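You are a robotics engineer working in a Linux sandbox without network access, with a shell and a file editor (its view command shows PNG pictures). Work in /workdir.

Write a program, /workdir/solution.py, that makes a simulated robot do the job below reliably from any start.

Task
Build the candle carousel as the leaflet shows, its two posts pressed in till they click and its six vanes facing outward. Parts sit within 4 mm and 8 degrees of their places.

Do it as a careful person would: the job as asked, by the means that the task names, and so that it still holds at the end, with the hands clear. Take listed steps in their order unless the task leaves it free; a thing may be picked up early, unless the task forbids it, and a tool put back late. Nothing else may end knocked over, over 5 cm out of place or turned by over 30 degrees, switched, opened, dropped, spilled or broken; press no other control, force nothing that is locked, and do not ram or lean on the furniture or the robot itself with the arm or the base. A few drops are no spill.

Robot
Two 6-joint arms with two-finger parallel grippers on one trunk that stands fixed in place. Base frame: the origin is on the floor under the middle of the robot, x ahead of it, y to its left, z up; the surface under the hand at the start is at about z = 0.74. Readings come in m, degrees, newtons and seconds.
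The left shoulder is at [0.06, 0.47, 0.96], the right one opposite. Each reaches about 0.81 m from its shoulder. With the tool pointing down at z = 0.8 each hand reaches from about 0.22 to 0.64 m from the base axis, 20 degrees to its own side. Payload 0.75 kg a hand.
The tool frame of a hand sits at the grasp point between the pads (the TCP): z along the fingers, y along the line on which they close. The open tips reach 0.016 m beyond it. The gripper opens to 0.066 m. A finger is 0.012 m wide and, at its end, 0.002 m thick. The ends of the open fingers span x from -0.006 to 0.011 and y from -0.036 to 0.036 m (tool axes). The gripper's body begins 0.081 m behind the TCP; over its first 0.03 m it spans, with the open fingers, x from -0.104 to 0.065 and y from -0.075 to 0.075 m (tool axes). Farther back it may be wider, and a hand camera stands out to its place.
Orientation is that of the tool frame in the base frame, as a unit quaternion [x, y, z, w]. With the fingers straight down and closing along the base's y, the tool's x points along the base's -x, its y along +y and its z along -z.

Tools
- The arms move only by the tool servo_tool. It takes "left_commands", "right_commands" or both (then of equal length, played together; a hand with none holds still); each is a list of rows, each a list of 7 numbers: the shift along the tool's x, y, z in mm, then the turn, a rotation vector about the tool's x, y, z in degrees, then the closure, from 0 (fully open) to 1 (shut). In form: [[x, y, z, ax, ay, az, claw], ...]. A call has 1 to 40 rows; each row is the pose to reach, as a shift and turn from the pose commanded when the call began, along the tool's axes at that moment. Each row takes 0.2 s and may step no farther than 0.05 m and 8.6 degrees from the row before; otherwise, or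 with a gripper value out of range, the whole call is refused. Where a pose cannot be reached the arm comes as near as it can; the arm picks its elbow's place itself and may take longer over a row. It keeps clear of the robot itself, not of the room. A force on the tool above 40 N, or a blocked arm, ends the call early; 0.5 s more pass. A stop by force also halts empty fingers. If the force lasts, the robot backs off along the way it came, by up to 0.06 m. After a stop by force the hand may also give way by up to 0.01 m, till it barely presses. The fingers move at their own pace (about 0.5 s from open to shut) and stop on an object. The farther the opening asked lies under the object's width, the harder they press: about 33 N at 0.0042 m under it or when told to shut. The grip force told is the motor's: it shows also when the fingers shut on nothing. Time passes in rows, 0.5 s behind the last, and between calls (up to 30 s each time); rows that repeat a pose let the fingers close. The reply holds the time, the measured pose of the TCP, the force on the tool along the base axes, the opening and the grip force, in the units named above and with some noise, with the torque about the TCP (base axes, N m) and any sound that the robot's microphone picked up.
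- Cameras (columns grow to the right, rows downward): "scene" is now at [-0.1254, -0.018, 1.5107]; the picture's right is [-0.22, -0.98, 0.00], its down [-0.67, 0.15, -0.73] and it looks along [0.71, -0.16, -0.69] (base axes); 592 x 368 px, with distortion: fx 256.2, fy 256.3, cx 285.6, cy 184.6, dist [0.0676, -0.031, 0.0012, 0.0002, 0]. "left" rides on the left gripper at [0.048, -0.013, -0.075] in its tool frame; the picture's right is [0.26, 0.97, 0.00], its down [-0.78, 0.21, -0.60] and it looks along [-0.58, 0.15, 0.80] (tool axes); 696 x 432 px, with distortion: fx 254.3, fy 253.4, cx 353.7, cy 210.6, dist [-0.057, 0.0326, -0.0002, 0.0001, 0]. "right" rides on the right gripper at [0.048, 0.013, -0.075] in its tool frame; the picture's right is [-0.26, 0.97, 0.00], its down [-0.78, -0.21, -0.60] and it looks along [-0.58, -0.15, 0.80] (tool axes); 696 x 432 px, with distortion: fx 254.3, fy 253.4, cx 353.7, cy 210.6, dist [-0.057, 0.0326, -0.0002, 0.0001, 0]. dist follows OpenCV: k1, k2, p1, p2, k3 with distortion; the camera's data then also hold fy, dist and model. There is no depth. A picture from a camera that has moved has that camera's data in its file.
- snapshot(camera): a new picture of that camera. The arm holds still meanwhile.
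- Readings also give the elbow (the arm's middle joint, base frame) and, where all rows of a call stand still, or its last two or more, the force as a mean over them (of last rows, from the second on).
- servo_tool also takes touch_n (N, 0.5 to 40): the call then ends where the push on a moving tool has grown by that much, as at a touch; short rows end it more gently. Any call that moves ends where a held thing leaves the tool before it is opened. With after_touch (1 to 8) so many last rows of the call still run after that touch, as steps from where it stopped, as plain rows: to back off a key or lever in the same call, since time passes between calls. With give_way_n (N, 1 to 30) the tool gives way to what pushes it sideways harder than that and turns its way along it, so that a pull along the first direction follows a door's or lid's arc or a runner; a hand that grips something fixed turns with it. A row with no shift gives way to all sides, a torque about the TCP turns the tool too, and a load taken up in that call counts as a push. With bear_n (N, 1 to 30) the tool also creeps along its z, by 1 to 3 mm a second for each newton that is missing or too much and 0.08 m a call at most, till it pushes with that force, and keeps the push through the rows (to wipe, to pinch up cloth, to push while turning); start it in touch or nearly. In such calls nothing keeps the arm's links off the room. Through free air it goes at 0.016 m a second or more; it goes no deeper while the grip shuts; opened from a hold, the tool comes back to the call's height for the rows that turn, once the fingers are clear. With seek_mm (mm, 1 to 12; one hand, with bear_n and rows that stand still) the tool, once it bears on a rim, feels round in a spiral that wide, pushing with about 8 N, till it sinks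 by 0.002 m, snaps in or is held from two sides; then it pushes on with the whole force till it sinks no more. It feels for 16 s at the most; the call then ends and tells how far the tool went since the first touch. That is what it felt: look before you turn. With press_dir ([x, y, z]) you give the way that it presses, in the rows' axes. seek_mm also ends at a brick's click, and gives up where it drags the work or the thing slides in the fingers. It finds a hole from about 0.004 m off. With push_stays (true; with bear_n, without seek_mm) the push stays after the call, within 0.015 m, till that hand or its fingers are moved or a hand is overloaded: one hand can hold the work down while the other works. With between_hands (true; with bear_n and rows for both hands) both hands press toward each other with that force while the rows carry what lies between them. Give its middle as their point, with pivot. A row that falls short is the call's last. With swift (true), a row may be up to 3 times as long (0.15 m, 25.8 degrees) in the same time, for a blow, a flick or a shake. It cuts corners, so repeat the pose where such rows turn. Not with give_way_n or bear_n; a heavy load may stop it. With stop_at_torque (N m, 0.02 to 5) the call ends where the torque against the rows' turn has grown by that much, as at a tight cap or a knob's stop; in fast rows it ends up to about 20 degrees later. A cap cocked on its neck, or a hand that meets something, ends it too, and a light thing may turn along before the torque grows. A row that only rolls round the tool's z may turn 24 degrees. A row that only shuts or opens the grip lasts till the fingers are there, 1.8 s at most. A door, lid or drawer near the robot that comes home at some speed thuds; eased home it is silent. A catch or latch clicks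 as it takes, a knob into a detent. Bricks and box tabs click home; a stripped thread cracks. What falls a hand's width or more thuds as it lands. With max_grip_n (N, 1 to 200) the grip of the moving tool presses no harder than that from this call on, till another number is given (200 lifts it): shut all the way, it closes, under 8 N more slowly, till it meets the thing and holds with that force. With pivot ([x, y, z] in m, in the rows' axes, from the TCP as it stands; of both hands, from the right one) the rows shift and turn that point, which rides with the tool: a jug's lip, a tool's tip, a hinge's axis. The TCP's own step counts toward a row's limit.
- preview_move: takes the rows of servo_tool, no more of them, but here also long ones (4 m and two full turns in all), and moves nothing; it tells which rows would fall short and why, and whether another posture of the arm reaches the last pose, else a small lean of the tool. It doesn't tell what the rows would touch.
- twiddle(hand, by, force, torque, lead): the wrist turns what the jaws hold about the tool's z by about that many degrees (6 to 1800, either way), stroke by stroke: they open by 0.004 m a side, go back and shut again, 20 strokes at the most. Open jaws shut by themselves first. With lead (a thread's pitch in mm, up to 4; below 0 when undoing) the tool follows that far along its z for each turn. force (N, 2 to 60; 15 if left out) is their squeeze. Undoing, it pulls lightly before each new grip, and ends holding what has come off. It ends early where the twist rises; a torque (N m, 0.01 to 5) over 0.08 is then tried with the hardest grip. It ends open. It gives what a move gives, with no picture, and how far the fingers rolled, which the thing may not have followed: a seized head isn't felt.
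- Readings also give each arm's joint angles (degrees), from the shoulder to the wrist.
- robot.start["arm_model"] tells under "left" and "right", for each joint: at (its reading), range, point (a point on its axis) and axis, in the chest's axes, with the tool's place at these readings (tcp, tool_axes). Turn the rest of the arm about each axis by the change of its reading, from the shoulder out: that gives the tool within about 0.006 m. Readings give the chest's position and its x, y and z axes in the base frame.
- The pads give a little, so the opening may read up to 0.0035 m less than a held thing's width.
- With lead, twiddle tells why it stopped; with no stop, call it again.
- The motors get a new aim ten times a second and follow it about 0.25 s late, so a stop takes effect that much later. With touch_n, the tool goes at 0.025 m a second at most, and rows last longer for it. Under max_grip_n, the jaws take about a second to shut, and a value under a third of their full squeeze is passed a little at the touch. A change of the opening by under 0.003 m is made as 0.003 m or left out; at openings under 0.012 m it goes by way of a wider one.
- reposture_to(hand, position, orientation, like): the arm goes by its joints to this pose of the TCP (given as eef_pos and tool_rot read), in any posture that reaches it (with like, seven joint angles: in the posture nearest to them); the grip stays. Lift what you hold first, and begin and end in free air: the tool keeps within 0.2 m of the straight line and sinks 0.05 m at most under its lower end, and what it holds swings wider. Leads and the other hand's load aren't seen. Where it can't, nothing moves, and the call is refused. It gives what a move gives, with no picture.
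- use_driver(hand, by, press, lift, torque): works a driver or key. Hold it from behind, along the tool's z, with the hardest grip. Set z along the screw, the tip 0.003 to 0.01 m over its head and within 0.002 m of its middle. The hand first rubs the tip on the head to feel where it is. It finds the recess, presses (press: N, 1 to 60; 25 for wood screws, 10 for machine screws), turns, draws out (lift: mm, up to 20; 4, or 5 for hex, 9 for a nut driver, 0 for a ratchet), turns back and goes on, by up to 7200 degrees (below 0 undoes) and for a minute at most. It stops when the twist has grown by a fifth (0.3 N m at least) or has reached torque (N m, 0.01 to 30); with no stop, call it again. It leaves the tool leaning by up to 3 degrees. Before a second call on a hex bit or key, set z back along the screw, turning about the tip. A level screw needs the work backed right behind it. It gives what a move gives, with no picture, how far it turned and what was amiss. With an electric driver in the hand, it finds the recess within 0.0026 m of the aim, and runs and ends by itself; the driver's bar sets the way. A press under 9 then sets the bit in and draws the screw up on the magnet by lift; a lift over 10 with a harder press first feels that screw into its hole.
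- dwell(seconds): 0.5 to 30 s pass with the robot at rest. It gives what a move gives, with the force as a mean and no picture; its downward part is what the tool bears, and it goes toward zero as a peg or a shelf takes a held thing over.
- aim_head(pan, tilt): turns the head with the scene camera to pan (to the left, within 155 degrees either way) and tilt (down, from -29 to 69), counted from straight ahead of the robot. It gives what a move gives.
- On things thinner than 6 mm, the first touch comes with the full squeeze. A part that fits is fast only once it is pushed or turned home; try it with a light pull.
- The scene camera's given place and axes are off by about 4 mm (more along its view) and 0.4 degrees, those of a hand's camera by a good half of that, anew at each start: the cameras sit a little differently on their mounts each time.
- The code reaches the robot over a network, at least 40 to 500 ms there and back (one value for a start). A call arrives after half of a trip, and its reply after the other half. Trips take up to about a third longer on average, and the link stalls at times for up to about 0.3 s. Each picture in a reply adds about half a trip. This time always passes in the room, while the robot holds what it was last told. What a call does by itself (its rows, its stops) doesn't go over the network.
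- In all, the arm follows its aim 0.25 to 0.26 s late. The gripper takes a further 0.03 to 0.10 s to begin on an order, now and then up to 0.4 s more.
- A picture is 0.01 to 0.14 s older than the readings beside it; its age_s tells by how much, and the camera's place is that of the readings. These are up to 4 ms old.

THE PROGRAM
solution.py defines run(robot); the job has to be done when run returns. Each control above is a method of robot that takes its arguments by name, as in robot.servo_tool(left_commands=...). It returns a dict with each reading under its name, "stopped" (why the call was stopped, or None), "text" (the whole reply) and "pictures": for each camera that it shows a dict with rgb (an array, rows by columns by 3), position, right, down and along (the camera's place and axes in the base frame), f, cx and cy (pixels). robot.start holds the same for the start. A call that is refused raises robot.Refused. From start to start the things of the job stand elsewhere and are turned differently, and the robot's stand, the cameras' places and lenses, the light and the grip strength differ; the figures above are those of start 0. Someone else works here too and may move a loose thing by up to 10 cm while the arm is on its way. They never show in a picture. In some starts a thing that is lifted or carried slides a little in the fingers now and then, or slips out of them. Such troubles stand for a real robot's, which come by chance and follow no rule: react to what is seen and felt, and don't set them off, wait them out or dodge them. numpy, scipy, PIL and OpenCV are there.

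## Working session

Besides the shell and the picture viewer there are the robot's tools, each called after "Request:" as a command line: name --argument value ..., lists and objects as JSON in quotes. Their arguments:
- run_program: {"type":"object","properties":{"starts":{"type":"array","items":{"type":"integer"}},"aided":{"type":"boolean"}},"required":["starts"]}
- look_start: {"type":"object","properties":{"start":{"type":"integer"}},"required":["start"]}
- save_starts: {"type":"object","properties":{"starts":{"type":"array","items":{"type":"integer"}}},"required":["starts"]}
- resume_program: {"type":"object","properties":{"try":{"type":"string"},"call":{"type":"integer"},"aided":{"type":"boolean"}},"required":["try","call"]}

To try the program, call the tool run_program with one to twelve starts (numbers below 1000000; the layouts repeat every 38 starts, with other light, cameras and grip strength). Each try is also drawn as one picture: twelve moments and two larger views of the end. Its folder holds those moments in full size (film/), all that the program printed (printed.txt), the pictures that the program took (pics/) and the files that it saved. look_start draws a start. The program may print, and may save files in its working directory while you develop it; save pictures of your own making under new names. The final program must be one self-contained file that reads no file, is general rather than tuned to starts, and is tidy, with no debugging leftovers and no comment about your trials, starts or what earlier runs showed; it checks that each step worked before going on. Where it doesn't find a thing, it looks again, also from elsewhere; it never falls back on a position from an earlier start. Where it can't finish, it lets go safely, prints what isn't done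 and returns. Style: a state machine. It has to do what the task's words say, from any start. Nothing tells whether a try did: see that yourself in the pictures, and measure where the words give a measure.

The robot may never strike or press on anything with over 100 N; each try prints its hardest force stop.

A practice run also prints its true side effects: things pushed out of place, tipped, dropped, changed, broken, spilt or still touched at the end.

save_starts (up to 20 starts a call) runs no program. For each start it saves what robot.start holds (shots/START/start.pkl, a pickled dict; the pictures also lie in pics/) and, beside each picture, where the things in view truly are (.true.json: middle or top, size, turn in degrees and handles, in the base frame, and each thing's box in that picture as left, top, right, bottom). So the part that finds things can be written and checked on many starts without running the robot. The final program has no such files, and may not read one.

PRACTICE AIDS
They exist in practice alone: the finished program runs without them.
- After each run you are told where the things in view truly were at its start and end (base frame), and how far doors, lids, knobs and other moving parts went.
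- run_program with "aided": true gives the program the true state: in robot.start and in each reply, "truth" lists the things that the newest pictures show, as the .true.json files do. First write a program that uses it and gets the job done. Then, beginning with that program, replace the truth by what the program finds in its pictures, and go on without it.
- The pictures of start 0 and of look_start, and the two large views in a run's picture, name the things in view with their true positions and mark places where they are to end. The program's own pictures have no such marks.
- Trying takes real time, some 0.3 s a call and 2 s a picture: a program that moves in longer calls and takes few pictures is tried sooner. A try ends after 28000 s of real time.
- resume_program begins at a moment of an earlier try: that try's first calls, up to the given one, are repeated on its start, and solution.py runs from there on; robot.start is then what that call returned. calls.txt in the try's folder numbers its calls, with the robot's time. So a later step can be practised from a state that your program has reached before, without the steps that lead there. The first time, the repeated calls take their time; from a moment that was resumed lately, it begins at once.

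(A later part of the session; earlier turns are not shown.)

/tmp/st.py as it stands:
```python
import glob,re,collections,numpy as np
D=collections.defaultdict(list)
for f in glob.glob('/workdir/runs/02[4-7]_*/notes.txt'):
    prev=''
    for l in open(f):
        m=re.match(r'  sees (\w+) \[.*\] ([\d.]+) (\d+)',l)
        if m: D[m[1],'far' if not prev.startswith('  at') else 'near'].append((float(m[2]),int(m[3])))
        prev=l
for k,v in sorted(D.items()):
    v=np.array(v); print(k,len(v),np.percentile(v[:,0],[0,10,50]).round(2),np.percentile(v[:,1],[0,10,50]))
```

```bash
cd /workdir; head -c 29000 src/i_job.py
```

```text
# ----------------------------------------------------------------------------- the job

# A place in the carousel: the kind of part, what it rides on, its pose there and how deep it goes in.
Seat = collections.namedtuple("Seat", "number kind parent T depth")
Goal = collections.namedtuple("Goal", "T cost obstacles spin")
Picking = collections.namedtuple("Picking", "cost part arm grasp G width")
FOOT = np.vstack([TURNS[::4, :3, 0] * r + Z * z for r, z in ((5, 1), (5, 9), (14, 6))]) * MM  # points round a part's foot
MOST_SETBACKS = 16  # in one step
MOST_STATES = 600   # in the whole job


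def seats():
    """The carousel's places, in the leaflet's order."""
    places = [("tealight", "base", (*at, 12), 0, 5) for at in RECESSES]
    places += [("post", "base", (*at, 5.3), 0, 11.7) for at in POST_HOLES[::-1]]
    places += [("rotor", "base", (0, 0, 3), 90, 14)]
    places += [("tree", "rotor", (*at, DISC_TOP - 6.2), 0, 6.2) for at in TREE_HOLES]
    places += [("bridge", "base", (0, 0, 123), 0, 10.8), ("hub", "base", (0, 0, 143), 90, 19)]
    places += [("vane", "hub", turn(Z, spin * DEG) @ (VANE_RING, 0, HUB_TOP - 15.1), spin, 15.1) for spin in range(0, 360, 60)]
    return [Seat(n, kind, parent, pose(turn(Z, spin * DEG), np.array(at) * MM), depth * MM)
            for n, (kind, parent, at, spin, depth) in enumerate(places)]


SEATS = seats()


def top_of(part):
    return apply(part.T, Z * part.shape.high[2])


class Builder(Hands):
    """The state machine: each state is a method that gives the next one."""

    def __init__(self, robot):
        super().__init__(robot)
        self.located = False
        self.kind = None    # of the leaflet's step at hand
        self.target = None  # the seat that the held part is to go in, and its turn there
        self.turnings = collections.Counter()
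        self.state, self.states = "choose", 0

    def built(self, kind):
        return [part for part in self.parts if part.kind == kind and part.seat]

    def loose(self, kind):
        return [part for part in self.parts if part.kind == kind and not part.seat]

    def open_seats(self, kind):
        taken = [part.seat.number for part in self.built(kind)]
        return [seat for seat in SEATS if seat.kind == kind and seat.number not in taken]

    def parent_of(self, seat):
        return self.base if seat.parent == "base" else self.built(seat.parent)[0]

    def home(self, seat):
        return self.parent_of(seat).T @ seat.T

    def holder(self):
        return next((arm for arm in self.arms if arm.held), None)

    def askew(self, kind, T):
        """How far the rotor or the hub is turned from the way the leaflet shows it."""
        return wrapped(yaw_of(T) - yaw_of(self.base.T) - 90 * DEG, PERIODS[kind])

    def drift(self, part):
        """How far the hub stands beside the base's axis, as it does when the posts lean."""
        return (part.T - self.base.T)[:3, 3] * [1, 1, 0] * (part.kind == "hub")

    def crooked(self, spin, shift):
        """The rotor and the hub, if they bear all their parts and are off by more than some degrees or mm."""
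        return [part for kind, riding in (("rotor", "tree"), ("hub", "vane")) for part in self.built(kind)
                if (abs(self.askew(kind, part.T)) > spin * DEG or norm(self.drift(part)) > shift * MM)
                and not self.open_seats(riding)]

    def to_align(self):
        """The rotor or the hub, if it is worth setting straight; less is asked once that has been tried a few times."""
        return next((part for most, limits in ((3, (4, 2.8)), (8, (6, 3.5))) for part in self.crooked(*limits)
                     if self.turnings[part.kind] < most), None)

    def sits(self, part, seat, leeway=1.0):
        """Whether a part lies in a seat, but for a turn that leaves it looking the same."""
        off = gap(inv(self.home(seat)) @ part.T, np.eye(4)) / leeway
        if norm(off[:3]) < 0.02: note("  seated", part.kind, off / U * leeway)
        above = 7 * MM if part.kind == "post" else 3.2 * MM
        beside = 7 * MM if part.kind in ("bridge", "hub") else 4.5 * MM
        tilt = angle(part.T[:3, 2], self.home(seat)[:3, 2]) / leeway
        turned = norm(off[3:]) if part.kind == "vane" else 0
        return norm(off[:2]) < beside and -4 * MM < off[2] < above and tilt < 7 * DEG and turned < 20 * DEG

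    def vacant(self, kind):
        """The open seats that are there already."""
        return [seat for seat in self.open_seats(kind) if seat.parent == "base" or self.built(seat.parent)]

    def engage(self, part, seat):
        """Takes the rotor or the hub to be turned so that a seat lies where a part has gone into it."""
        parent = self.parent_of(seat)
        here, there = apply(inv(parent.T), part.T[:3, 3]), seat.T[:3, 3]
        by = wrapped(np.arctan2(here[1], here[0]) - np.arctan2(there[1], there[0]), 2 * np.pi)
        inside = abs(norm(here[:2]) - norm(there[:2])) < 3 * MM and -5 * MM < here[2] - there[2] < seat.depth - 3.5 * MM
        if parent.kind in PERIODS and inside and 5 * DEG < abs(by) < 28 * DEG:
            note("    engaged", by / DEG)
            self.spin(parent, by)

    def attach(self, part, seat):
        part.seat, part.parent = seat, self.parent_of(seat)
        part.local = inv(part.parent.T) @ part.T

    def settle(self, part):
        """Counts a part as built in if it lies in an open seat, and else as loose."""
        part.seat = part.parent = None
        for seat in self.vacant(part.kind):
            self.engage(part, seat)
            if self.sits(part, seat):
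                self.attach(part, seat)
                return True
        return False

    def likely(self, kind):
        """The poses at which a lost part of a kind is looked for first: where it was, and in or half in its seats."""
        last = [part.T for part in self.lost if part.kind == kind]
        return last + [self.home(seat) @ pose(p=Z * height) for seat in self.vacant(kind) if last
                       for height in np.arange(0, seat.depth, 5 * MM)]

    def start_afresh(self):
        self.setbacks = 0
        for arm in self.arms:
            arm.mishaps = []

    def pegs(self, bridge):
        """The mouth where the tilted bridge meets a post, first with its lower end and then with the other."""
        holes = np.c_[POST_HOLES, (0, 0)] * MM
        tops = np.array(sorted(map(top_of, self.built("post")), key=lambda top: -top @ bridge.T[:3, 1]))
        levels = (apply(bridge.T, holes) - tops)[:, 2]
        lower = np.argmin(levels)
        k = lower if levels[lower] > -2.5 * MM else 1 - lower
        along = unit((tops[0] - tops[1]) * [1, 1, 0])
        R = np.array([np.cross(along, Z), along, Z]).T @ turn(X, (4 if lower else -4) * DEG)
        return pose(R, tops[k] - R @ holes[k]), holes[k], (9 if k == lower else 5) * MM

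    def goals(self, part, may_turn):
        """The poses in which a part could be built in next, some of them only after a turn of what it rides on."""
        vacant, like = self.open_seats(part.kind), SYMMETRY[part.kind]
        parent, found = self.parent_of(vacant[0]), []
        for seat in vacant:
            for spin in np.arange(-150, 181, 30) * DEG if may_turn and parent.kind in PERIODS else [0.0]:
                if spin and abs(spin) > PERIODS[parent.kind] / 2 + 31 * DEG and len(vacant) > 1:
                    continue
                T, obstacles = self.home(seat) @ like, self.things(part)
                cost = 1.5 * (np.abs(self.askew(part.kind, T)) > 10 * DEG) if part.kind in PERIODS else np.zeros(len(T))
                if spin:
                    turned, members = about(parent.T[:3, 3], turn(parent.T[:3, 2], spin)), [parent, *self.riders(parent)]
                    obstacles = self.things(part, *members) + [Body(body.shape, turned @ body.T) for body in members]
                    T, cost = turned @ T, cost + 2 + abs(spin) + 0.5 * (abs(self.askew(parent.kind, turned @ parent.T)) > 0.2)
                found.append((seat, Goal(T, cost, obstacles, spin)))
        return found

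    def endings(self, arm, grasps, goals, short=0.0):
        """The cost of each grasp (rows) for each pose of each goal (columns)."""
        return np.hstack([reaching(arm, shifted(goal.T, short * Z), grasps, Z * (seat.depth + 0.02), goal.obstacles, 1.8)
                          + goal.cost for seat, goal in goals])

    def prospects(self, kind, goals):
        """For each arm and grasp, the least cost of getting the part built in, and the goal where it then goes."""
        grasps, pairs = GRASPS[kind], pairings(kind)[0].min(2)
        firm = Grasp(*(values[grasps.firm] for values in grasps))
        cost, where = np.full((2, len(grasps.T)), np.inf), np.zeros((2, len(grasps.T)), int)
        for a, arm in enumerate(self.arms):
            endings = self.whim(self.endings(arm, firm, goals))
            cost[a, grasps.firm], where[a, grasps.firm] = endings.min(1), endings.argmin(1) // len(SYMMETRY[kind])
        cost += grasps.cost
        for _ in range(3):
            passed = HANDOVER + grasps.cost[:, None] + pairs + cost[::-1, None]
            better = passed.min(2) < cost
            where = np.where(better, np.take_along_axis(where[::-1], passed.argmin(2), 1), where)
            cost = np.minimum(cost, passed.min(2))
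        return cost, where

    def taking(self, part, *without):
        """The cost of each arm's grasps on a loose part, at each of its like turns; the fingers may brush the mat."""
        places, obstacles = shifted(part.T, 1.5 * MM * Z) @ SYMMETRY[part.kind], self.things(part, *without)
        return np.array([reaching(arm, places, GRASPS[part.kind], RISE, obstacles) for arm in self.arms])

    def picking(self, part, later):
        """The best way to pick a part up, given what each arm's grasps cost later on."""
        grasps, spins = GRASPS[part.kind], SYMMETRY[part.kind]
        cost = self.whim(self.taking(part) + later[..., None])
        a, i, k = np.unravel_index(np.argmin(cost), cost.shape)
        return Picking(cost[a, i, k], part, a, i, spins[k] @ grasps.T[i], grasps.width[i])

    # ------------------------------------------------------------------------- the states

    def choose(self):
        """Finds what is to be done next."""
        self.carry()
        self.kind = next((kind for kind in COUNTS if self.open_seats(kind)), None)
        if not self.located:
            return "look_round"
        if self.holder():
            return "deliver" if self.holder().held.kind == self.kind else "set_down"
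        if self.lost:
            return "seek"
        if not all(post.clicked for post in self.built("post")):
            return "click"
        if self.kind is None:
            return "inspect"
        if self.kind == "bridge" and self.to_align() and self.setbacks < 3:
            return "align"
        return "fetch" if self.loose(self.kind) else "take_stock"

    def look_round(self):
        for arm in self.arms:
            arm.follow([arm.rest])
        for pan, tilt in ((0, 52), (-10, 46), (10, 56)):
            self.robot.aim_head(pan=pan, tilt=tilt)
            self.located = self.find_kit()
            if self.located:
                return "choose"
        raise Trouble("the mat with the base is not in sight")

    def take_stock(self):
        """Looks over the whole bench for the parts that are not known."""
        views, spots = [], grid((0.24, 0.04), (0.42, 0.04), (0, 1))
        spots = spots[LEAFLET.distance(spots + Z * 0.015, 0.01) > 0]
        for count, distances, least in ((9, (0.22, 0.27), CLEAR), (4, (0.18, 0.24), max(0.5 - 0.03 * self.setbacks, 0.4))):
            for arm in self.arms:
                self.park(arm.other)
                self.reopen(arm, FULL_OPENING)
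                self.tour(arm, spots[spots[:, 1] * SHOULDERS[arm.side][1] > -0.01] + Z * 0.015, distances, count, views)
            kinds = sorted(COUNTS, key=lambda kind: kind not in ("post", "tree", "bridge"))
            if self.search(kinds, views, spots, self.likely, least):
                break
        note([(p.kind, np.rint(p.T[:3, 3] / MM).tolist()) for p in self.parts])
        self.unknown, self.lost, self.kit.shape = [], [], BENCH
        for part in [part for kind in COUNTS for part in self.loose(kind)]:
            self.settle(part)
        if self.open_seats(self.kind) and not self.loose(self.kind):
            raise Trouble(f"a {self.kind} is not found")
        return "choose"

    def seek(self):
        """Looks for a lost part round where it was last seen, and else all over the bench."""
        lost = self.lost[-1]
        near = apply(lost.T, lost.shape.middle) * [1, 1, 0]
        views, spots = [], near + grid((0.12, 0.04), (0.12, 0.04), (0, 1))
        for arm, least in zip(sorted(self.arms, key=lambda arm: norm(arm.stand[:3, 3] - near)), (CLEAR, 0.5)):
            self.park(arm.other)
            self.reopen(arm, FULL_OPENING)
            self.tour(arm, spots + Z * 0.015, (0.18, 0.24), 4, views)
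            self.survey(views, self.built("rotor") + self.built("hub"))
            if self.search([lost.kind], views, spots, self.likely, least):
                note("  found", self.parts[-1].T[:3, 3] / MM, self.parts[-1].T[:3, 2], lost.T[:3, 3] / MM)
                self.lost = [part for part in self.lost if part.kind != lost.kind]
                for part in self.loose(lost.kind):
                    self.settle(part)
                return "choose"
        return "take_stock"

    def fetch(self):
        """Picks up the part that is easiest to build in, or first turns what it is to ride on."""
        parts = self.loose(self.kind)
        parts = [part for part in parts if norm((part.T - self.base.T)[:2, 3]) < 0.09] or parts
        goals = self.goals(parts[0], may_turn=True)
        later, where = self.prospects(self.kind, goals)
        later = np.minimum(later, 40 + GRASPS[self.kind].cost)
        best = min((self.picking(part, later) for part in parts), key=lambda picking: picking.cost)
        note("fetch", self.kind, self.arms[best.arm].side, best.cost, best.part.T[:3, 3] / MM, apply(best.G, TIP) / MM, best.G[:3, 2], (best.part.T @ best.G)[:3, 2])
        if not np.isfinite(best.cost):
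            return "make_way"
        seat, goal = goals[where[best.arm, best.grasp]]
        if goal.spin and best.cost < 40:
            self.revolve(self.parent_of(seat), goal.spin)
            return "choose"
        self.pick(self.arms[best.arm], best.part, best.G, best.width)
        return "deliver"

    def make_way(self):
        """Picks up a loose part that keeps the hands from the one that is due, to put it aside."""
        options = [(np.inf, ())]
        for part in self.loose(self.kind):
            near = [other for other in self.parts if not other.seat and other is not part]
            near.sort(key=lambda other: norm((other.T - part.T)[:2, 3]))
            for blockers in (some for n in (1, 2, 4) for some in itertools.combinations(near[:4], n)):
                options.append((self.taking(part, *blockers).min() + 6 * len(blockers), blockers))
        pickings = []
        for blocker in min(options, key=lambda option: option[0])[1]:
            grasps, places = GRASPS[blocker.kind], self.resting_places(blocker)
            places = places[::1 + len(places) // 60]
            later = [reaching(arm, places, grasps, RISE, self.things(blocker)).min(1, initial=np.inf) for arm in self.arms]
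            pickings.append(self.picking(blocker, grasps.cost + later))
        best = min(pickings, key=lambda picking: picking.cost, default=None)
        if best is None or not np.isfinite(best.cost):
            raise Trouble(f"no hand reaches a {self.kind}")
        note("aside", best.part.kind, self.arms[best.arm].side, best.cost, best.part.T[:3, 3] / MM, apply(best.G, TIP) / MM, best.G[:3, 2])
        self.pick(self.arms[best.arm], best.part, best.G, best.width)
        self.setbacks += 1
        return "set_down"

    def set_down(self):
        if not self.lay_down(self.holder()):
            self.shed(self.holder())
        return "choose"

    def deliver(self):
        """Builds the held part in; or has the other hand turn its seat nearer, or take it over; or puts it down."""
        arm = self.holder()
        part, grasps = arm.held, GRASPS[arm.held.kind]
        goals, held = self.goals(part, may_turn=self.setbacks < 6), one_grasp(inv(part.grasp), part.width)
        direct = self.whim(self.endings(arm, held, goals, 2 * MM)[0])
        direct += np.inf if part.width < 0.005 or part.failures > 2 else 0
        others = pairings(part.kind)[1][None] @ grasps.T[:, None]
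        passed = np.full(others.shape[:2], np.inf)
        if direct.min() > HANDOVER and part.kind != "tealight":
            later = self.prospects(part.kind, goals)[0][self.arms.index(arm.other)]
            passed = self.whim(HANDOVER + later[:, None] + meeting(held.T[0], part.width, others, grasps.width[:, None]))
        note("deliver", direct.min(), passed.min())
        if min(direct.min(), passed.min()) > 30:
            self.setbacks += 1
            return "set_down"
        if passed.min() < direct.min():
            i, k = np.unravel_index(np.argmin(passed), passed.shape)
            self.hand_over(arm, others[i, k], grasps.width[i])
            return "deliver"
        n, k = divmod(np.argmin(direct), len(SYMMETRY[part.kind]))
        seat, goal = goals[n]
        if goal.spin:
            self.setbacks += 1
            self.revolve(self.parent_of(seat), goal.spin)
            return "deliver"
        self.target = seat, SYMMETRY[part.kind][k]
        return "build_in"

    def build_in(self):
        """Brings the held part over its place, threads it in, lets go and sees that it sits."""
        arm, (seat, spin) = self.holder(), self.target
        part, parent, clicks = arm.held, self.parent_of(seat), self.clicks()
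        watched = [parent] if parent.kind in PERIODS else self.built("rotor")
        planned = self.home(seat) @ spin

        def home():
            T = self.home(seat) @ spin
            return pose(aligning(planned[:3, 2], T[:3, 2]) @ planned[:3, :3], T[:3, 3]) if part.kind == "tree" else T

        def mouth():
            on_spindle = part.kind in ("bridge", "hub")
            at = top_of(self.built("rotor")[0]) if on_spindle else apply(home(), Z * seat.depth)
            return pose(home()[:3, :3], at), np.zeros(3), 0.012

        def look():
            self.measure(arm, eyes, watched)
            self.engage(part, seat)

        arm.venture = planned @ inv(part.grasp)
        part.failures += 1
        self.park(arm.other)
        self.travel(arm, arm.solve(mouth()[0] @ pose(p=Z * 0.025) @ inv(part.grasp)))
        arm.line(mouth()[0] @ pose(p=Z * 0.012) @ inv(part.grasp))
        arm.relax()
        marks = apply(mouth()[0], np.vstack([FOOT, np.array(COLOURS[part.kind][1]) * MM]))
        if part.kind == "bridge":
            marks = np.vstack([marks] + [top_of(post) + FOOT[::3] for post in self.built("post")])
        eyes = self.watch(arm, marks, hand_bodies(arm.venture, arm.opening + PLAY))
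        self.enter(arm, look, mouth)
        if part.kind == "bridge":
            watched = self.built("post")
            arm.line(shifted(self.pegs(part)[0], Z * 0.009) @ inv(part.grasp), speed=0.1)
            arm.relax()
            self.enter(arm, look, lambda: self.pegs(part))
        above = self.push_home(arm, look, home, (3 if part.kind == "post" else 1.3) * MM)
        if above > (5 * MM if part.kind == "post" else 3.2 * MM):
            raise Trouble(f"a {part.kind} sticks on its way in")
        self.let_go(arm, part.width, part)
        part.clicked, part.failures = self.clicks() > clicks, 0
        self.attach(part, seat)
        self.confirm(part, [self.shoot(eye) for eye in eyes], watched + [part] * (part.kind in PERIODS))
        if not self.settle(part):
            raise Trouble(f"a {part.kind} does not sit in its place")
        self.start_afresh()
        return "choose"

    def click(self):
        """Presses a post home. One that stays silent under the full force twice stands upside down."""
        post = next(post for post in self.built("post") if not post.clicked)
        self.press(post)
        if not post.clicked:
            if post.failures > 1:
                post.T, post.seat, post.parent = pose(post.T[:3, :3] @ turn(X, np.pi), top_of(post)), None, None
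            raise Trouble("a post did not click")
        self.start_afresh()
        return "choose"

    def align(self):
        """Sets the rotor or the hub the way the leaflet shows it."""
        part = self.to_align()
        by = -self.askew(part.kind, part.T)
        self.turnings[part.kind] += 1
        covered = part.kind == "rotor" and self.built("vane")
        if not (covered and self.nudge(part, np.clip(by, -35 * DEG, 35 * DEG))):
            self.revolve(part, by, -self.drift(part))
        return "choose"

    def inspect(self):
        """Looks at the finished carousel from all round; what has come out of its place is built in again."""
        views, spinning = [], self.built("rotor") + self.built("hub")
        for arm in self.arms:
            self.park(arm.other)
            self.reopen(arm, FULL_OPENING)
            for kind in ("tree", "vane"):
                marks = np.array([apply(part.T, Z * 0.025) for part in self.built(kind)])
                q = self.vantage(arm, marks, views[-1].T[:3, 3] if views else marks.mean(0) + Z,
                                 [Body(SWEEP, spinning[1].T)])
                if q is not None:
                    self.travel(arm, q)
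                    views.append(self.shoot(arm))
        for part in self.built("tree") + self.built("vane"):
            part.local = part.seat.T
        self.survey(views, spinning)
        for part in [part for kind in ("tealight", "tree", "vane") for part in self.built(kind)]:
            self.confirm(part, views)
            if not self.sits(part, part.seat, 1.4):
                part.seat = part.parent = None
        self.carry()
        note("inspected", [(p.kind, (p.T[:3, 3] / MM).round(1).tolist(), round(yaw_of(p.T) / DEG, 1)) for p in (self.base, *spinning)])
        if any(map(self.open_seats, COUNTS)):
            self.setbacks += 1
            return "choose"
        return "align" if self.to_align() else "wind_up"

    def undone(self):
        missing = [f"{kind} ({len(self.open_seats(kind))} missing)" for kind in COUNTS if self.open_seats(kind)]
        silent = ["post (no click)" for post in self.built("post") if not post.clicked]
        return missing + silent + [f"{part.kind} (not straight)" for part in self.crooked(8, 4)]

    def mend(self):
        """Gets the hands clear after a trouble, and sees whether a held part is still there."""
        for arm in self.arms:
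            arm.relax()
            if arm.held:
                self.check_grip(arm)
            elif arm.claw == 1 and arm.opening > 0.5 * MM:
                arm.grip(arm.opening + PLAY)
        for arm in sorted(self.arms, key=lambda arm: arm.held is not None):
            with contextlib.suppress(Trouble):
                if arm.held and clearance(arm.held.shape, arm.held.T[None], self.things(arm.held), 0.01)[0] < 4 * MM:
                    self.lift(arm, 0.01)
            with contextlib.suppress(Trouble):
                self.retreat(arm)
        arm = self.holder()
        return "examine" if arm and not self.made_out(arm, [self.shoot(arm)]) else "choose"

    def examine(self):
        """Looks at a doubtfully held part in the open, with both cameras."""
        arm = self.holder()
        self.park(arm.other)
        self.park(arm)
        eyes = self.watch(arm, apply(arm.tool(), TIP) + 3 * FOOT - 0.015 * Z)
        if not self.made_out(arm, [self.shoot(eye) for eye in eyes]):
            self.shed(arm)
        return "choose"

    def wind_up(self):
        """Puts down what is held, takes the hands away and tells what is not done."""
            self.mend()
        for _ in range(3):
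                if self.holder():
                    self.set_down()
        for arm in self.arms:
                self.park(arm)
        print("Not done: " + ", ".join(self.undone()) if self.undone() else "The carousel is built.")
        return None

    def run(self):
        while self.state:
            self.states += 1
            for arm in self.arms:
                arm.venture = None
            try:
                self.state = getattr(self, self.state)()
            except Exception as trouble:
                if not isinstance(trouble, Trouble): note(traceback.format_exc())
                print(f"{self.state}: {trouble}")
                for arm in self.arms:
                    arm.mishaps += [] if arm.venture is None else [arm.venture]
                self.setbacks += 1
                self.state = "mend"
            if self.state and (self.setbacks > MOST_SETBACKS or self.states > MOST_STATES):
                self.state = "wind_up"
            checkpoint(self)
```

```bash
cd /workdir; cat dev/spy.py dev/rs.py dev/dry.py dev/nv.py dev/st.py dev/lp.py | cut -c1-260; ls runs | tail -12; df -h . | tail -1
```

```text
import pickle, time, os, traceback, copy
np.set_printoptions(precision=2, suppress=True, linewidth=200)
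U = np.array([MM] * 3 + [DEG] * 3)
class Spy:
    """dev: logs every call"""
    def __init__(s, robot):
        s.r, s.start, s.n, s.log, s.Refused, s.t, s.truth = robot, robot.start, 0, [], robot.Refused, 0, robot.start.get('truth')
    def __getattr__(s, name):
        if name.startswith('__'): raise AttributeError(name)
        def call(**kw):
            out = getattr(s.r, name)(**kw); s.n += 1; s.t = out.get('time_s', s.t)
            if out.get('truth'): s.truth = out['truth']
            s.log.append((s.n, name, kw, {k: v for k, v in out.items() if k not in ('pictures',)}))
            extra = [l for l in out['text'].split('\n') if l and l.split(':')[0].replace('left_', '').replace('right_', '') not in
                     ('time_s', 'eef_pos', 'tool_rot', 'contact_force', 'wrist_torque', 'grip_width', 'grasp_force', 'joint angles', 'elbow', 'mean force', 'chest position', 'chest axes', 'head pan, tilt') and 'allow a turn' not in l and not l.startswith('stop
            if extra and name != 'snapshot': note(f'   [{s.n}] {name}:', ' | '.join(extra)[:400])
            return out
        return call
def overlay(v, bodies, others=(), s=2, crop=None, flip=True):
    im = cv2.resize(v.rgb[..., ::-1], None, fx=s, fy=s, interpolation=cv2.INTER_CUBIC)
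    for b in bodies:
        _, P, t, w = v.edges_of(b, (*bodies, *others))
        for (u, vv), ww in zip((v.project(P)[0] + .5) * s - .5, w): cv2.circle(im, (int(u * 16), int(vv * 16)), 16 if s > 1.5 else 10, (255, 0, 255) if ww > .5 else (255, 100, 0), -1, cv2.LINE_AA, 4)
    if crop is not None:
        c, r = crop; c = np.clip(np.array(c), r, v.size - r); im = im[int((c[1] - r) * s):int((c[1] + r) * s), int((c[0] - r) * s):int((c[0] + r) * s)]
    return im[::-1, ::-1].copy() if flip else im
SHOTS = {}
_shoot = Workshop.shoot
def shoot(self, arm):
    v = _shoot(self, arm); v.n = self.robot.n
    SHOTS[v.n] = dict(side=arm.side, T=v.T.copy(), q=arm.q.copy(), tool=arm.tool(), opening=arm.opening, parts=[(p.kind, p.T.copy()) for p in self.parts],
                      screens=[([*FINGERS, PALM, UPPER_ARM, FOREARM, DECK].index(b.shape), b.T.copy(), b.halo) for b in v.screens])
    return v
Workshop.shoot = shoot
def named():
    out = {id(v): k for k, v in globals().items() if isinstance(v, (Shape, type)) and not k.startswith('_')}
    out.update({id(v): f'SHAPES[{k!r}]' for k, v in SHAPES.items()}); out.update({id(v): f'FINGERS[{k}]' for k, v in enumerate(FINGERS)})
    return out
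def dump(shop):
    names = named()
    class Pk(pickle.Pickler):
        def persistent_id(s, o):
            if o is shop.robot: return 'ROBOT'
            if isinstance(o, View): return 'None'
            if isinstance(o, dict) and 'pictures' in o: return repr({k: v for k, v in o.items() if k not in ('pictures', 'truth')}).replace('array', 'np.array')
            return names.get(id(o))
    with open(f'state_{shop.robot.n:04d}.pkl', 'wb') as f: Pk(f).dump(shop)
def restore(robot, run, n):
    class Up(pickle.Unpickler):
        def persistent_load(s, name): return robot if name == 'ROBOT' else eval(name, globals())
    robot.n = n
    robot.start = dict(robot.start, pictures=pickle.load(open(f'/workdir/shots/{int(run.split("start")[1]) % 38}/start.pkl', 'rb'))['pictures'])
    return Up(open(f'/workdir/runs/{run}/state_{n:04d}.pkl', 'rb')).load()
def finish(robot):
    pickle.dump(dict(calls=robot.log, shots=SHOTS), open('log.pkl', 'wb'))
"""offline access to a saved state: s=state(run,n)"""
import sys; __name__='p'; exec(open('dev/p1.py').read())
def state(run,n):
    class Up(pickle.Unpickler):
        def persistent_load(s,name): return Fake() if name=='ROBOT' else eval(name,globals())
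    return Up(open(f'/workdir/runs/{run}/state_{n:04d}.pkl','rb')).load()
"""dry.py RUN N [x y]: the state machine from a saved state with a perfect robot and no pictures; optionally moves a tealight"""
exec(open('dev/rs.py').read())
import traceback
LOG=[]
def note(*a):
    if a[0] in('fetch','aside','revolve','press','deliver') or 'Traceback' in str(a[0]): LOG.append(a)
def checkpoint(s):
    for a in LOG:
        if a[0]=='fetch': print('\n%s %s %.1f'%(a[1],a[2][0],a[3]),np.rint(a[5]).astype(int),a[7].round(1),end=' ')
        elif a[0]=='deliver': print('d%.1f/%.1f'%a[1:3],end=' ')
        elif a[0]=='revolve': print('rev %d*%s %s %s %.1f'%(a[2],a[3],a[4][0],a[5],a[6]),end=' ')
        elif a[0]=='press': print('press %.1f'%a[2],end=' ')
        else: print(*a,end=' ')
    LOG.clear(); sys.stdout.flush()
    if s.setbacks>5: s.state=None
CALLS=[0]
class Fake(Fake):
    def dwell(s,**k): pass
def send(arm,goals):
    q=arm.q
    for aim in goals:
        for _ in range(3): q=np.clip(q,aim-lead(q,1),aim-lead(q,-1))
    arm.aim=np.array(goals[-1]); arm.q=q; CALLS[0]+=1
def grip(arm,opening,force=200):
    arm.claw=float(np.clip(1-opening/FULL_OPENING,0,1)); arm.opening=opening; CALLS[0]+=1
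    if opening==0 and S.state not in('click','align'): arm.opening=S.w-.001
def bear(arm,force): arm.clicks+=norm(force)>15; arm.reply={arm.side+'_mean force':0}
Arm.send,Arm.grip,Arm.bear=send,grip,bear; Arm.relax=lambda arm:None
_close=Hands.close_on
def close_on(s,arm,part,G,width): s.w=width; return _close(s,arm,part,G,width)
Hands.close_on=close_on
def refit(s,parts,*a,**k):
    for p in parts: p.prior=p.T
    return [(1,100)]*len(parts)
def shoot(s,arm): CALLS[0]+=1; return Frame(arm.tool()@arm.lens())
Workshop.shoot=shoot; Workshop.refit=refit; Workshop.find_spin=lambda *a:None; Workshop.feel=lambda s,*a:(s.carry(),1)[1]
def push_home(s,arm,look,home,within): arm.line(home()@inv(arm.held.grasp)); return 0
Hands.push_home=push_home
def confirm(s,part,*a):
    if s.state=='set_down': print('laid',(apply(part.T,part.shape.middle)/MM).round(),part.T[:3,2].round(1),end=' ')
Hands.confirm=confirm
def upgraded(old):
    s=Builder(Fake()); s.deck.T=old.deck.T; s.unknown=[]; s.kit.shape=BENCH; s.located=True
    for a,b in zip(s.arms,old.arms): a.stand,a.errors,a.doubt,a.q,a.opening=b.stand,b.errors,b.doubt,b.q,b.opening; a.aim=a.q
    for p in old.parts:
        p=Part(p.kind,p.T)
        if p.kind=='tree' and p.T[2,2]>.9: p.T[2,3]=.009
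        if s.has_room(p,False): s.parts.append(p)
    return s
if sys.argv[0].endswith('dry.py'):
    S=upgraded(state(sys.argv[1],int(sys.argv[2]))); t=time.time()
    if len(sys.argv)>3:
        S.loose('tealight')[-1].T=pose(p=(float(sys.argv[3])*MM,float(sys.argv[4])*MM,0))
    def take_stock(s): s.setbacks=9; print('\nmissing',s.kind); return 'choose'
    Builder.take_stock=take_stock
    S.run(); pickle.dump([(p.kind,p.T) for p in S.parts],open('/tmp/dry.pkl','wb')); print('calls',CALLS,'cpu %.0f'%(time.time()-t))
"""nv.py RUN A B [-v]: the notes between the checkpoints of calls A and B, shortened"""
import sys,re,numpy as np
run,a,b=sys.argv[1],int(sys.argv[2]),int(sys.argv[3]); v='-v' in sys.argv; n=0; out=[]; insp=False
for l in open(f'/workdir/runs/{run}/notes.txt'):
    l=l.rstrip(); m=re.match(r'== (\w+) n=(\d+)',l)
    if m:
        n=int(m[2]); insp=m[1]=='inspect'
        if a<=n<=b and m[1] not in('choose','deliver','build_in'): out.append(f'\n#{n} {m[1]}:')
        continue
    if not a<=n<b or l.startswith("[('"): continue
    k=l.split()[0] if l.split() else ''
    if not v and k in('at','sees','deliver','meet'): continue
    if not v and (k=='rests' and insp or k=='seated' and insp): continue
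    l=re.sub(r'-?\d+\.\d*(e-?\d+)?',lambda m:('%.2f' if k in('holds','sees') and 0<abs(float(m[0]))<1 else '%.1f')%float(m[0]) if not 0<float(m[0])<.05 or k not in('closed','holds') else '%.0fmm'%(1000*float(m[0])),l)
    l=re.sub(r' +',' ',l).replace('[ ','[').replace(' ]',']').replace('.0 ',' ').replace('.0]',']').replace('-0 ','0 ').replace('-0]','0]')
    g=re.findall(r'\[[^\]]*\]',l)
    if not v:
        if k=='peck': l=' p'+g[0]+('' if '-3.5 [' in l[:16] else '^')
        elif k=='coax': l=' coax'+g[0]
        elif k=='push': l=' push'+g[0]+g[1]
        elif k=='above': l=' above '+l.split()[1]+' '+''.join(g[1:])
        elif 'out of reach' in l: l=' OOR'
        elif k=='seated': l=' seat'+g[0]
        elif k=='holds': l=' h'+l.split()[1]
        elif k=='fetch': l=l[:l.index('[')]+g[0]+g[1]+g[3]
        elif k=='closed': l=' closed '+l.split()[1]
        elif k=='rests': l=' rests'+g[1]+' m'+l.split(']')[1].split('[')[0]+' b'+'[%s %s %s]'%tuple(np.array(g[-1][1:-1].split())[[0,1,5]])
        elif k=='bear': l=' b'+l.split()[1]+g[0]+g[1].split()[-1]
    out.append(l if k in('peck','coax','push','bear','closed','holds','at') and not v else '\n'+l if k in('!!','press') or v else ' |'+l)
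print(''.join(out))
"""st.py PREFIX: pecks per insertion and troubles, by kind"""
import glob,re,sys,collections
P=collections.defaultdict(list); TR=collections.Counter()
for f in sorted(glob.glob(f'/workdir/runs/{sys.argv[1]}*/notes.txt')):
    kind=None; n=0; st=None; bad=None
    for l in open(f):
        if l.startswith('fetch'): kind=l.split()[1]
        if l.startswith('  peck'): n+=1
        if l.startswith('!!'): bad=l[3:].strip(); TR[re.sub(r'left|right','*',bad)[:70]]+=1
        if l.startswith('=='):
            if st=='build_in': P[kind].append(f'{n}{"x" if bad else ""}')
            st=l.split()[1]; n=0; bad=None
for k,v in P.items(): print(k,' '.join(v))
for k,v in TR.most_common(): print(v,k)
"""lp.py RUN N1 N2 ... [-c cols] [-s scale]: the program's pictures at those call numbers, turned upright"""
import sys,glob,os,pickle,cv2,numpy as np
sys.path.insert(0,'/workdir/dev'); from mont import mont
a=sys.argv[1:]; opt=lambda k,d:(lambda i:(float(a[i+1]),a.__delitem__(slice(i,i+2)))[0])(a.index(k)) if k in a else d
cols=int(opt('-c',2)); sc=opt('-s',.9); run=a[0]
ns=[n for n,name,kw,o in pickle.load(open(f'runs/{run}/log.pkl','rb'))['calls'] if name=='snapshot']
files=[f for f in sorted(glob.glob(f'runs/{run}/pics/*.png'),key=lambda f:int(os.path.basename(f).split('_')[0]))][-len(ns):]
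if len(a)==1: print([(n,os.path.basename(f).split('_')[1][0]) for n,f in zip(ns,files)]); sys.exit()
ims=[]
for n in map(int,a[1:]):
    k=int(np.argmin(np.abs(np.array(ns)-n))); im=cv2.resize(cv2.imread(files[k])[::-1,::-1],None,fx=sc,fy=sc,interpolation=cv2.INTER_AREA); cv2.putText(im,f'{ns[k]} {os.path.basename(files[k])}',(3,14),0,.5,(255,0,255)); ims.append(im)
mont(ims,'pics/m.png',cols)
029_start90
030_start40
031_start102
031_start107
031_start47
031_start50
031_start67
031_start76
031_start78
031_start81
031_start93
031_start95
/dev/vda        252G  7.1G   75G   9% /
```

```bash
cd /workdir; grep -h -A14 TEST runs/031_start76/notes.txt | cut -c1-220 | head -40; grep -l TEST runs/031*/notes.txt; cat dev/eyes.py dev/lean.py | cut -c1-240
```

```text
"""eyes.py PREFIX: for each bridge/hub insertion, where the cameras were (seen from the spindle's top) and how many pecks it took"""
exec(open('dev/ov.py').read().split("if sys.argv[0]")[0])
import re
for d in sorted(glob.glob(f'runs/{sys.argv[1]}*')):
    run=d[5:]; S=shots(run)[0]; kind=None; n0=0; st=None; pk=0; bad=''; lv=[]
    for l in open(d+'/notes.txt'):
        if l.startswith('fetch'): kind=l.split()[1]
        if l.startswith('  peck 0 -3.5'): pk+=1; lv.append(float(l.split('[')[1].split(']')[0].split()[2]))
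        if l.startswith('!!'): bad='FAIL'
        m=re.match(r'== (\w+) n=(\d+)',l)
        if m:
            n=int(m[2])
            if st=='build_in' and kind in('bridge','hub'):
                ks=[k for k in sorted(S) if n0<k<=n][:2]; out=[]
                for k in ks:
                    T=[T for kk,T in S[k]['parts'] if kk=='rotor'][0]; r=S[k]['T'][:3,3]-apply(T,Z*.159)
                    out.append('%s az%4.0f el%3.0f d%3.0f'%(S[k]['side'][0],np.arctan2(r[1],r[0])/DEG,np.arcsin(unit(r)[2])/DEG,norm(r)/MM))
                print(run[9:],kind,ks,*out,'tries',pk,bad,'level %.1f'%np.median(lv or [0]))
            st=m[1]; n0=n; pk=0; bad=''; lv=[]
import glob,re,sys
for d in sorted(glob.glob(f'/workdir/runs/{sys.argv[1]}*')):
    kind=None; st=None; L=[]; bad=''
    for l in open(d+'/notes.txt'):
        if l.startswith('fetch'): kind=l.split()[1]
        if l.startswith('  above') and kind in('bridge','hub'):
            g=re.findall(r'\[([^\]]*)\]',l)
            if len(g)==4: L.append('%.1f,%.1f'%tuple(map(float,g[3].split()[:2])))
        if l.startswith('!!'): bad='FAIL'
        m=re.match(r'== (\w+) n=(\d+)',l)
        if m:
            if st=='build_in' and kind in('bridge','hub'): print(d.split('start')[1],kind,bad,' '.join(L if len(L)<8 else L[:4]+['..']+L[-3:]))
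            st=m[1]; L=[]; bad=''
```

```bash
cd /workdir; python dev/st.py 031 | cut -c1-400; for d in runs/031*; do echo $d $(grep '^==' $d/notes.txt | tail -1); done; python dev/eyes.py 031 | cut -c1-140
```

```text
tealight 2 3 2 3 6 6 3x 2 3 2 3 2x 8 3 11 9 3 11 3 6 12 3 3 3 15 2 3 3 14 3 5 3 6 6 3 3 10 3 5 5 6 6
post 10 3 2 14 8 18x 17x 3 2 3 3 10 3 5 3 8 7 20x 12 3 3 3 8
rotor 3 9 3 2 0x 8 2 3 3 6 6
tree 2 2 3 2 3 2 5 6 2 3 7 2 4 3 7 3 3 12 8
bridge 23 6 31x 6x 7 6x 37x 29x 36x 32x 5 6 28x 27x 5 31x 28x 7 23 33x 31x 32x 32x 29x 20x 33
hub 17x 20x 15x 18x 17 2 17x 20x 3 3 8 3 6 18x 19x 16x 16x 3 3
vane 3 3 2 2 2 2 3 2 3 3 6 6 0x 3 2 3 2 2 3 14 2 6 3 2 3 2 2 3 2 6 3 2 11 2 2 2 3 2 3 5x 5x 8 16 3 2 5 3 2 3 3 3 3 2 2
24 make_way: no hand reaches a vane
15 build_in: a bridge does not find its way in
10 build_in: a hub does not find its way in
8 make_way: no hand reaches a tree
6 The carousel is built.
5 fetch: a vane is not where it was
5 fetch: a vane escaped the fingers
3 build_in: a post does not find its way in
2 build_in: something is in the * hand's way
2 build_in: a vane sticks on its way in
1 inspect: a vane did not stay where it was put
1 build_in: a tealight sticks on its way in
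1 fetch: a tree escaped the fingers
1 fetch: the * arm was stopped: stopped in row 4 (* hand): the held thin
1 mend: a tree slipped from the fingers
1 build_in: the place for a bridge has moved
1 build_in: the * arm was stopped: stopped in row 24 (* hand): the held 
1 mend: a vane slipped from the fingers
1 build_in: the * arm was stopped: stopped in row 7 (* hand): the held t
1 mend: a rotor slipped from the fingers
1 fetch: a tealight is not where it was
1 take_stock: a vane is not found
runs/031_start102 == None n=1724 t=2776.4 cpu=531
runs/031_start107 == mend n=1085 t=1753.4 cpu=382
runs/031_start47 == mend n=782 t=1264.8 cpu=251
runs/031_start50 == mend n=1392 t=2243.9 cpu=373
runs/031_start67 == None n=1950 t=3463.5 cpu=510
runs/031_start76 == None n=1227 t=2098.2 cpu=570
runs/031_start78 == None n=1425 t=2226.4 cpu=418
runs/031_start81 == None n=1771 t=2763.5 cpu=511
runs/031_start93 == mend n=1566 t=2675.4 cpu=586
runs/031_start95 == None n=2112 t=3916.9 cpu=522
102 bridge [684, 685] l az  87 el  7 d261 r az-105 el 65 d117 tries 13  level 0.8
102 hub [822, 823] l az 157 el -1 d259 r az 171 el 80 d134 tries 7 FAIL level 1.1
102 hub [894, 895] l az  96 el 32 d165 r az-127 el 80 d136 tries 7 FAIL level 1.0
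102 hub [986, 987] l az 126 el 27 d165 r az -25 el 79 d136 tries 7 FAIL level 0.1
102 hub [1093, 1094] l az  72 el  3 d200 r az 173 el 48 d123 tries 7 FAIL level 1.3
102 hub [1167, 1168] l az  94 el 31 d164 r az-127 el 46 d122 tries 7  level 1.0
107 bridge [667, 668] l az  89 el 23 d198 r az-104 el 56 d112 tries 3  level -4.7
107 hub [719, 720] r az -54 el 30 d158 l az 129 el 54 d127 tries 1  level -5.5
50 bridge [598, 599] l az  93 el 51 d199 r az -96 el 25 d110 tries 12 FAIL level 1.4
50 bridge [738, 739] l az  93 el 51 d203 r az -97 el 25 d111 tries 2 FAIL level 1.4
50 bridge [794, 795] r az-112 el 46 d195 l az  96 el 21 d132 tries 4  level -1.1
50 hub [860, 861] r az -76 el 33 d165 l az 131 el 56 d128 tries 7 FAIL level 1.3
50 hub [946, 947] r az-104 el 42 d206 l az 121 el 39 d119 tries 7 FAIL level 1.5
50 hub [1034, 1035] r az-115 el 40 d165 l az  89 el 38 d118 tries 1  level -2.2
67 bridge [649, 650] l az 112 el 52 d187 r az -97 el 21 d130 tries 4 FAIL level 0.9
67 bridge [701, 702] l az  91 el 52 d190 r az -96 el 21 d128 tries 13 FAIL level 1.4
67 bridge [881, 882] r az -88 el 15 d197 l az  81 el 63 d122 tries 13 FAIL level -0.4
67 bridge [1023, 1024] r az -89 el 31 d192 l az  82 el 64 d122 tries 16 FAIL level 0.8
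67 bridge [1169, 1170] r az-109 el 30 d195 l az  82 el 67 d120 tries 12 FAIL level 0.8
67 bridge [1315, 1316] l az  87 el 21 d252 r az -75 el 62 d114 tries 3  level -3.5
67 hub [1370, 1371] r az -75 el 44 d200 l az 147 el 49 d116 tries 1  level -2.6
76 bridge [649, 650] l az  88 el 22 d257 r az-102 el 53 d111 tries 3  level -6.9
76 hub [697, 698] l az 115 el 54 d204 r az -84 el 40 d115 tries 3  level 1.0
78 bridge [601, 602] l az  93 el 51 d195 r az -99 el 27 d103 tries 12 FAIL level 1.9
78 bridge [733, 734] l az  94 el 51 d194 r az -99 el 26 d102 tries 12 FAIL level 2.4
78 bridge [872, 873] r az -88 el 15 d191 l az  67 el 75 d122 tries 3  level -1.9
78 hub [923, 924] r az -74 el 33 d159 l az 128 el 54 d128 tries 1  level -3.9
81 bridge [686, 687] l az  92 el 51 d185 r az -95 el 30 d105 tries 12 FAIL level 0.5
81 bridge [818, 819] l az  93 el 52 d192 r az -92 el 30 d106 tries 12 FAIL level 0.6
81 bridge [968, 969] r az -79 el 24 d249 l az  71 el 75 d120 tries 4  level -1.1
81 hub [1034, 1035] r az -77 el 31 d157 l az 114 el 49 d123 tries 2  level -0.1
93 bridge [634, 635] l az  91 el 37 d196 r az -99 el 39 d112 tries 12  level 0.6
93 hub [775, 776] r az -72 el 59 d202 l az 128 el 31 d113 tries 7 FAIL level 1.5
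93 hub [865, 866] r az -54 el 32 d161 l az 158 el 30 d112 tries 7 FAIL level 0.5
93 hub [957, 958] r az -95 el 55 d203 l az 100 el 31 d112 tries 7 FAIL level 0.7
93 hub [1052, 1053] l az 165 el 26 d160 r az -88 el 17 d127 tries 7 FAIL level 1.4
93 hub [1149, 1150] r az -74 el 32 d162 l az  83 el 74 d134 tries 1  level -5.4
95 bridge [679, 680] l az  87 el 36 d254 r az-103 el 42 d116 tries 12 FAIL level 0.5
95 bridge [814, 815] l az  90 el 36 d199 r az-102 el 40 d113 tries 12 FAIL level 0.6
95 bridge [941, 942] l az  90 el 36 d197 r az-102 el 39 d114 tries 12 FAIL level 0.5
95 bridge [1092, 1093] r az -89 el 32 d253 l az  80 el 52 d128 tries 12 FAIL level -0.1
95 bridge [1242, 1243] l az  77 el 25 d256 r az  -5 el 81 d121 tries 13 FAIL level 0.5
95 bridge [1386, 1387] l az  88 el 22 d199 r az -55 el 79 d120 tries 13 FAIL level 0.4
95 bridge [1521, 1522] r az -92 el 58 d196 l az  93 el 22 d131 tries 13  level 0.6
95 hub [1683, 1684] r az -74 el 45 d205 l az 156 el 47 d122 tries 1  level -4.5
```

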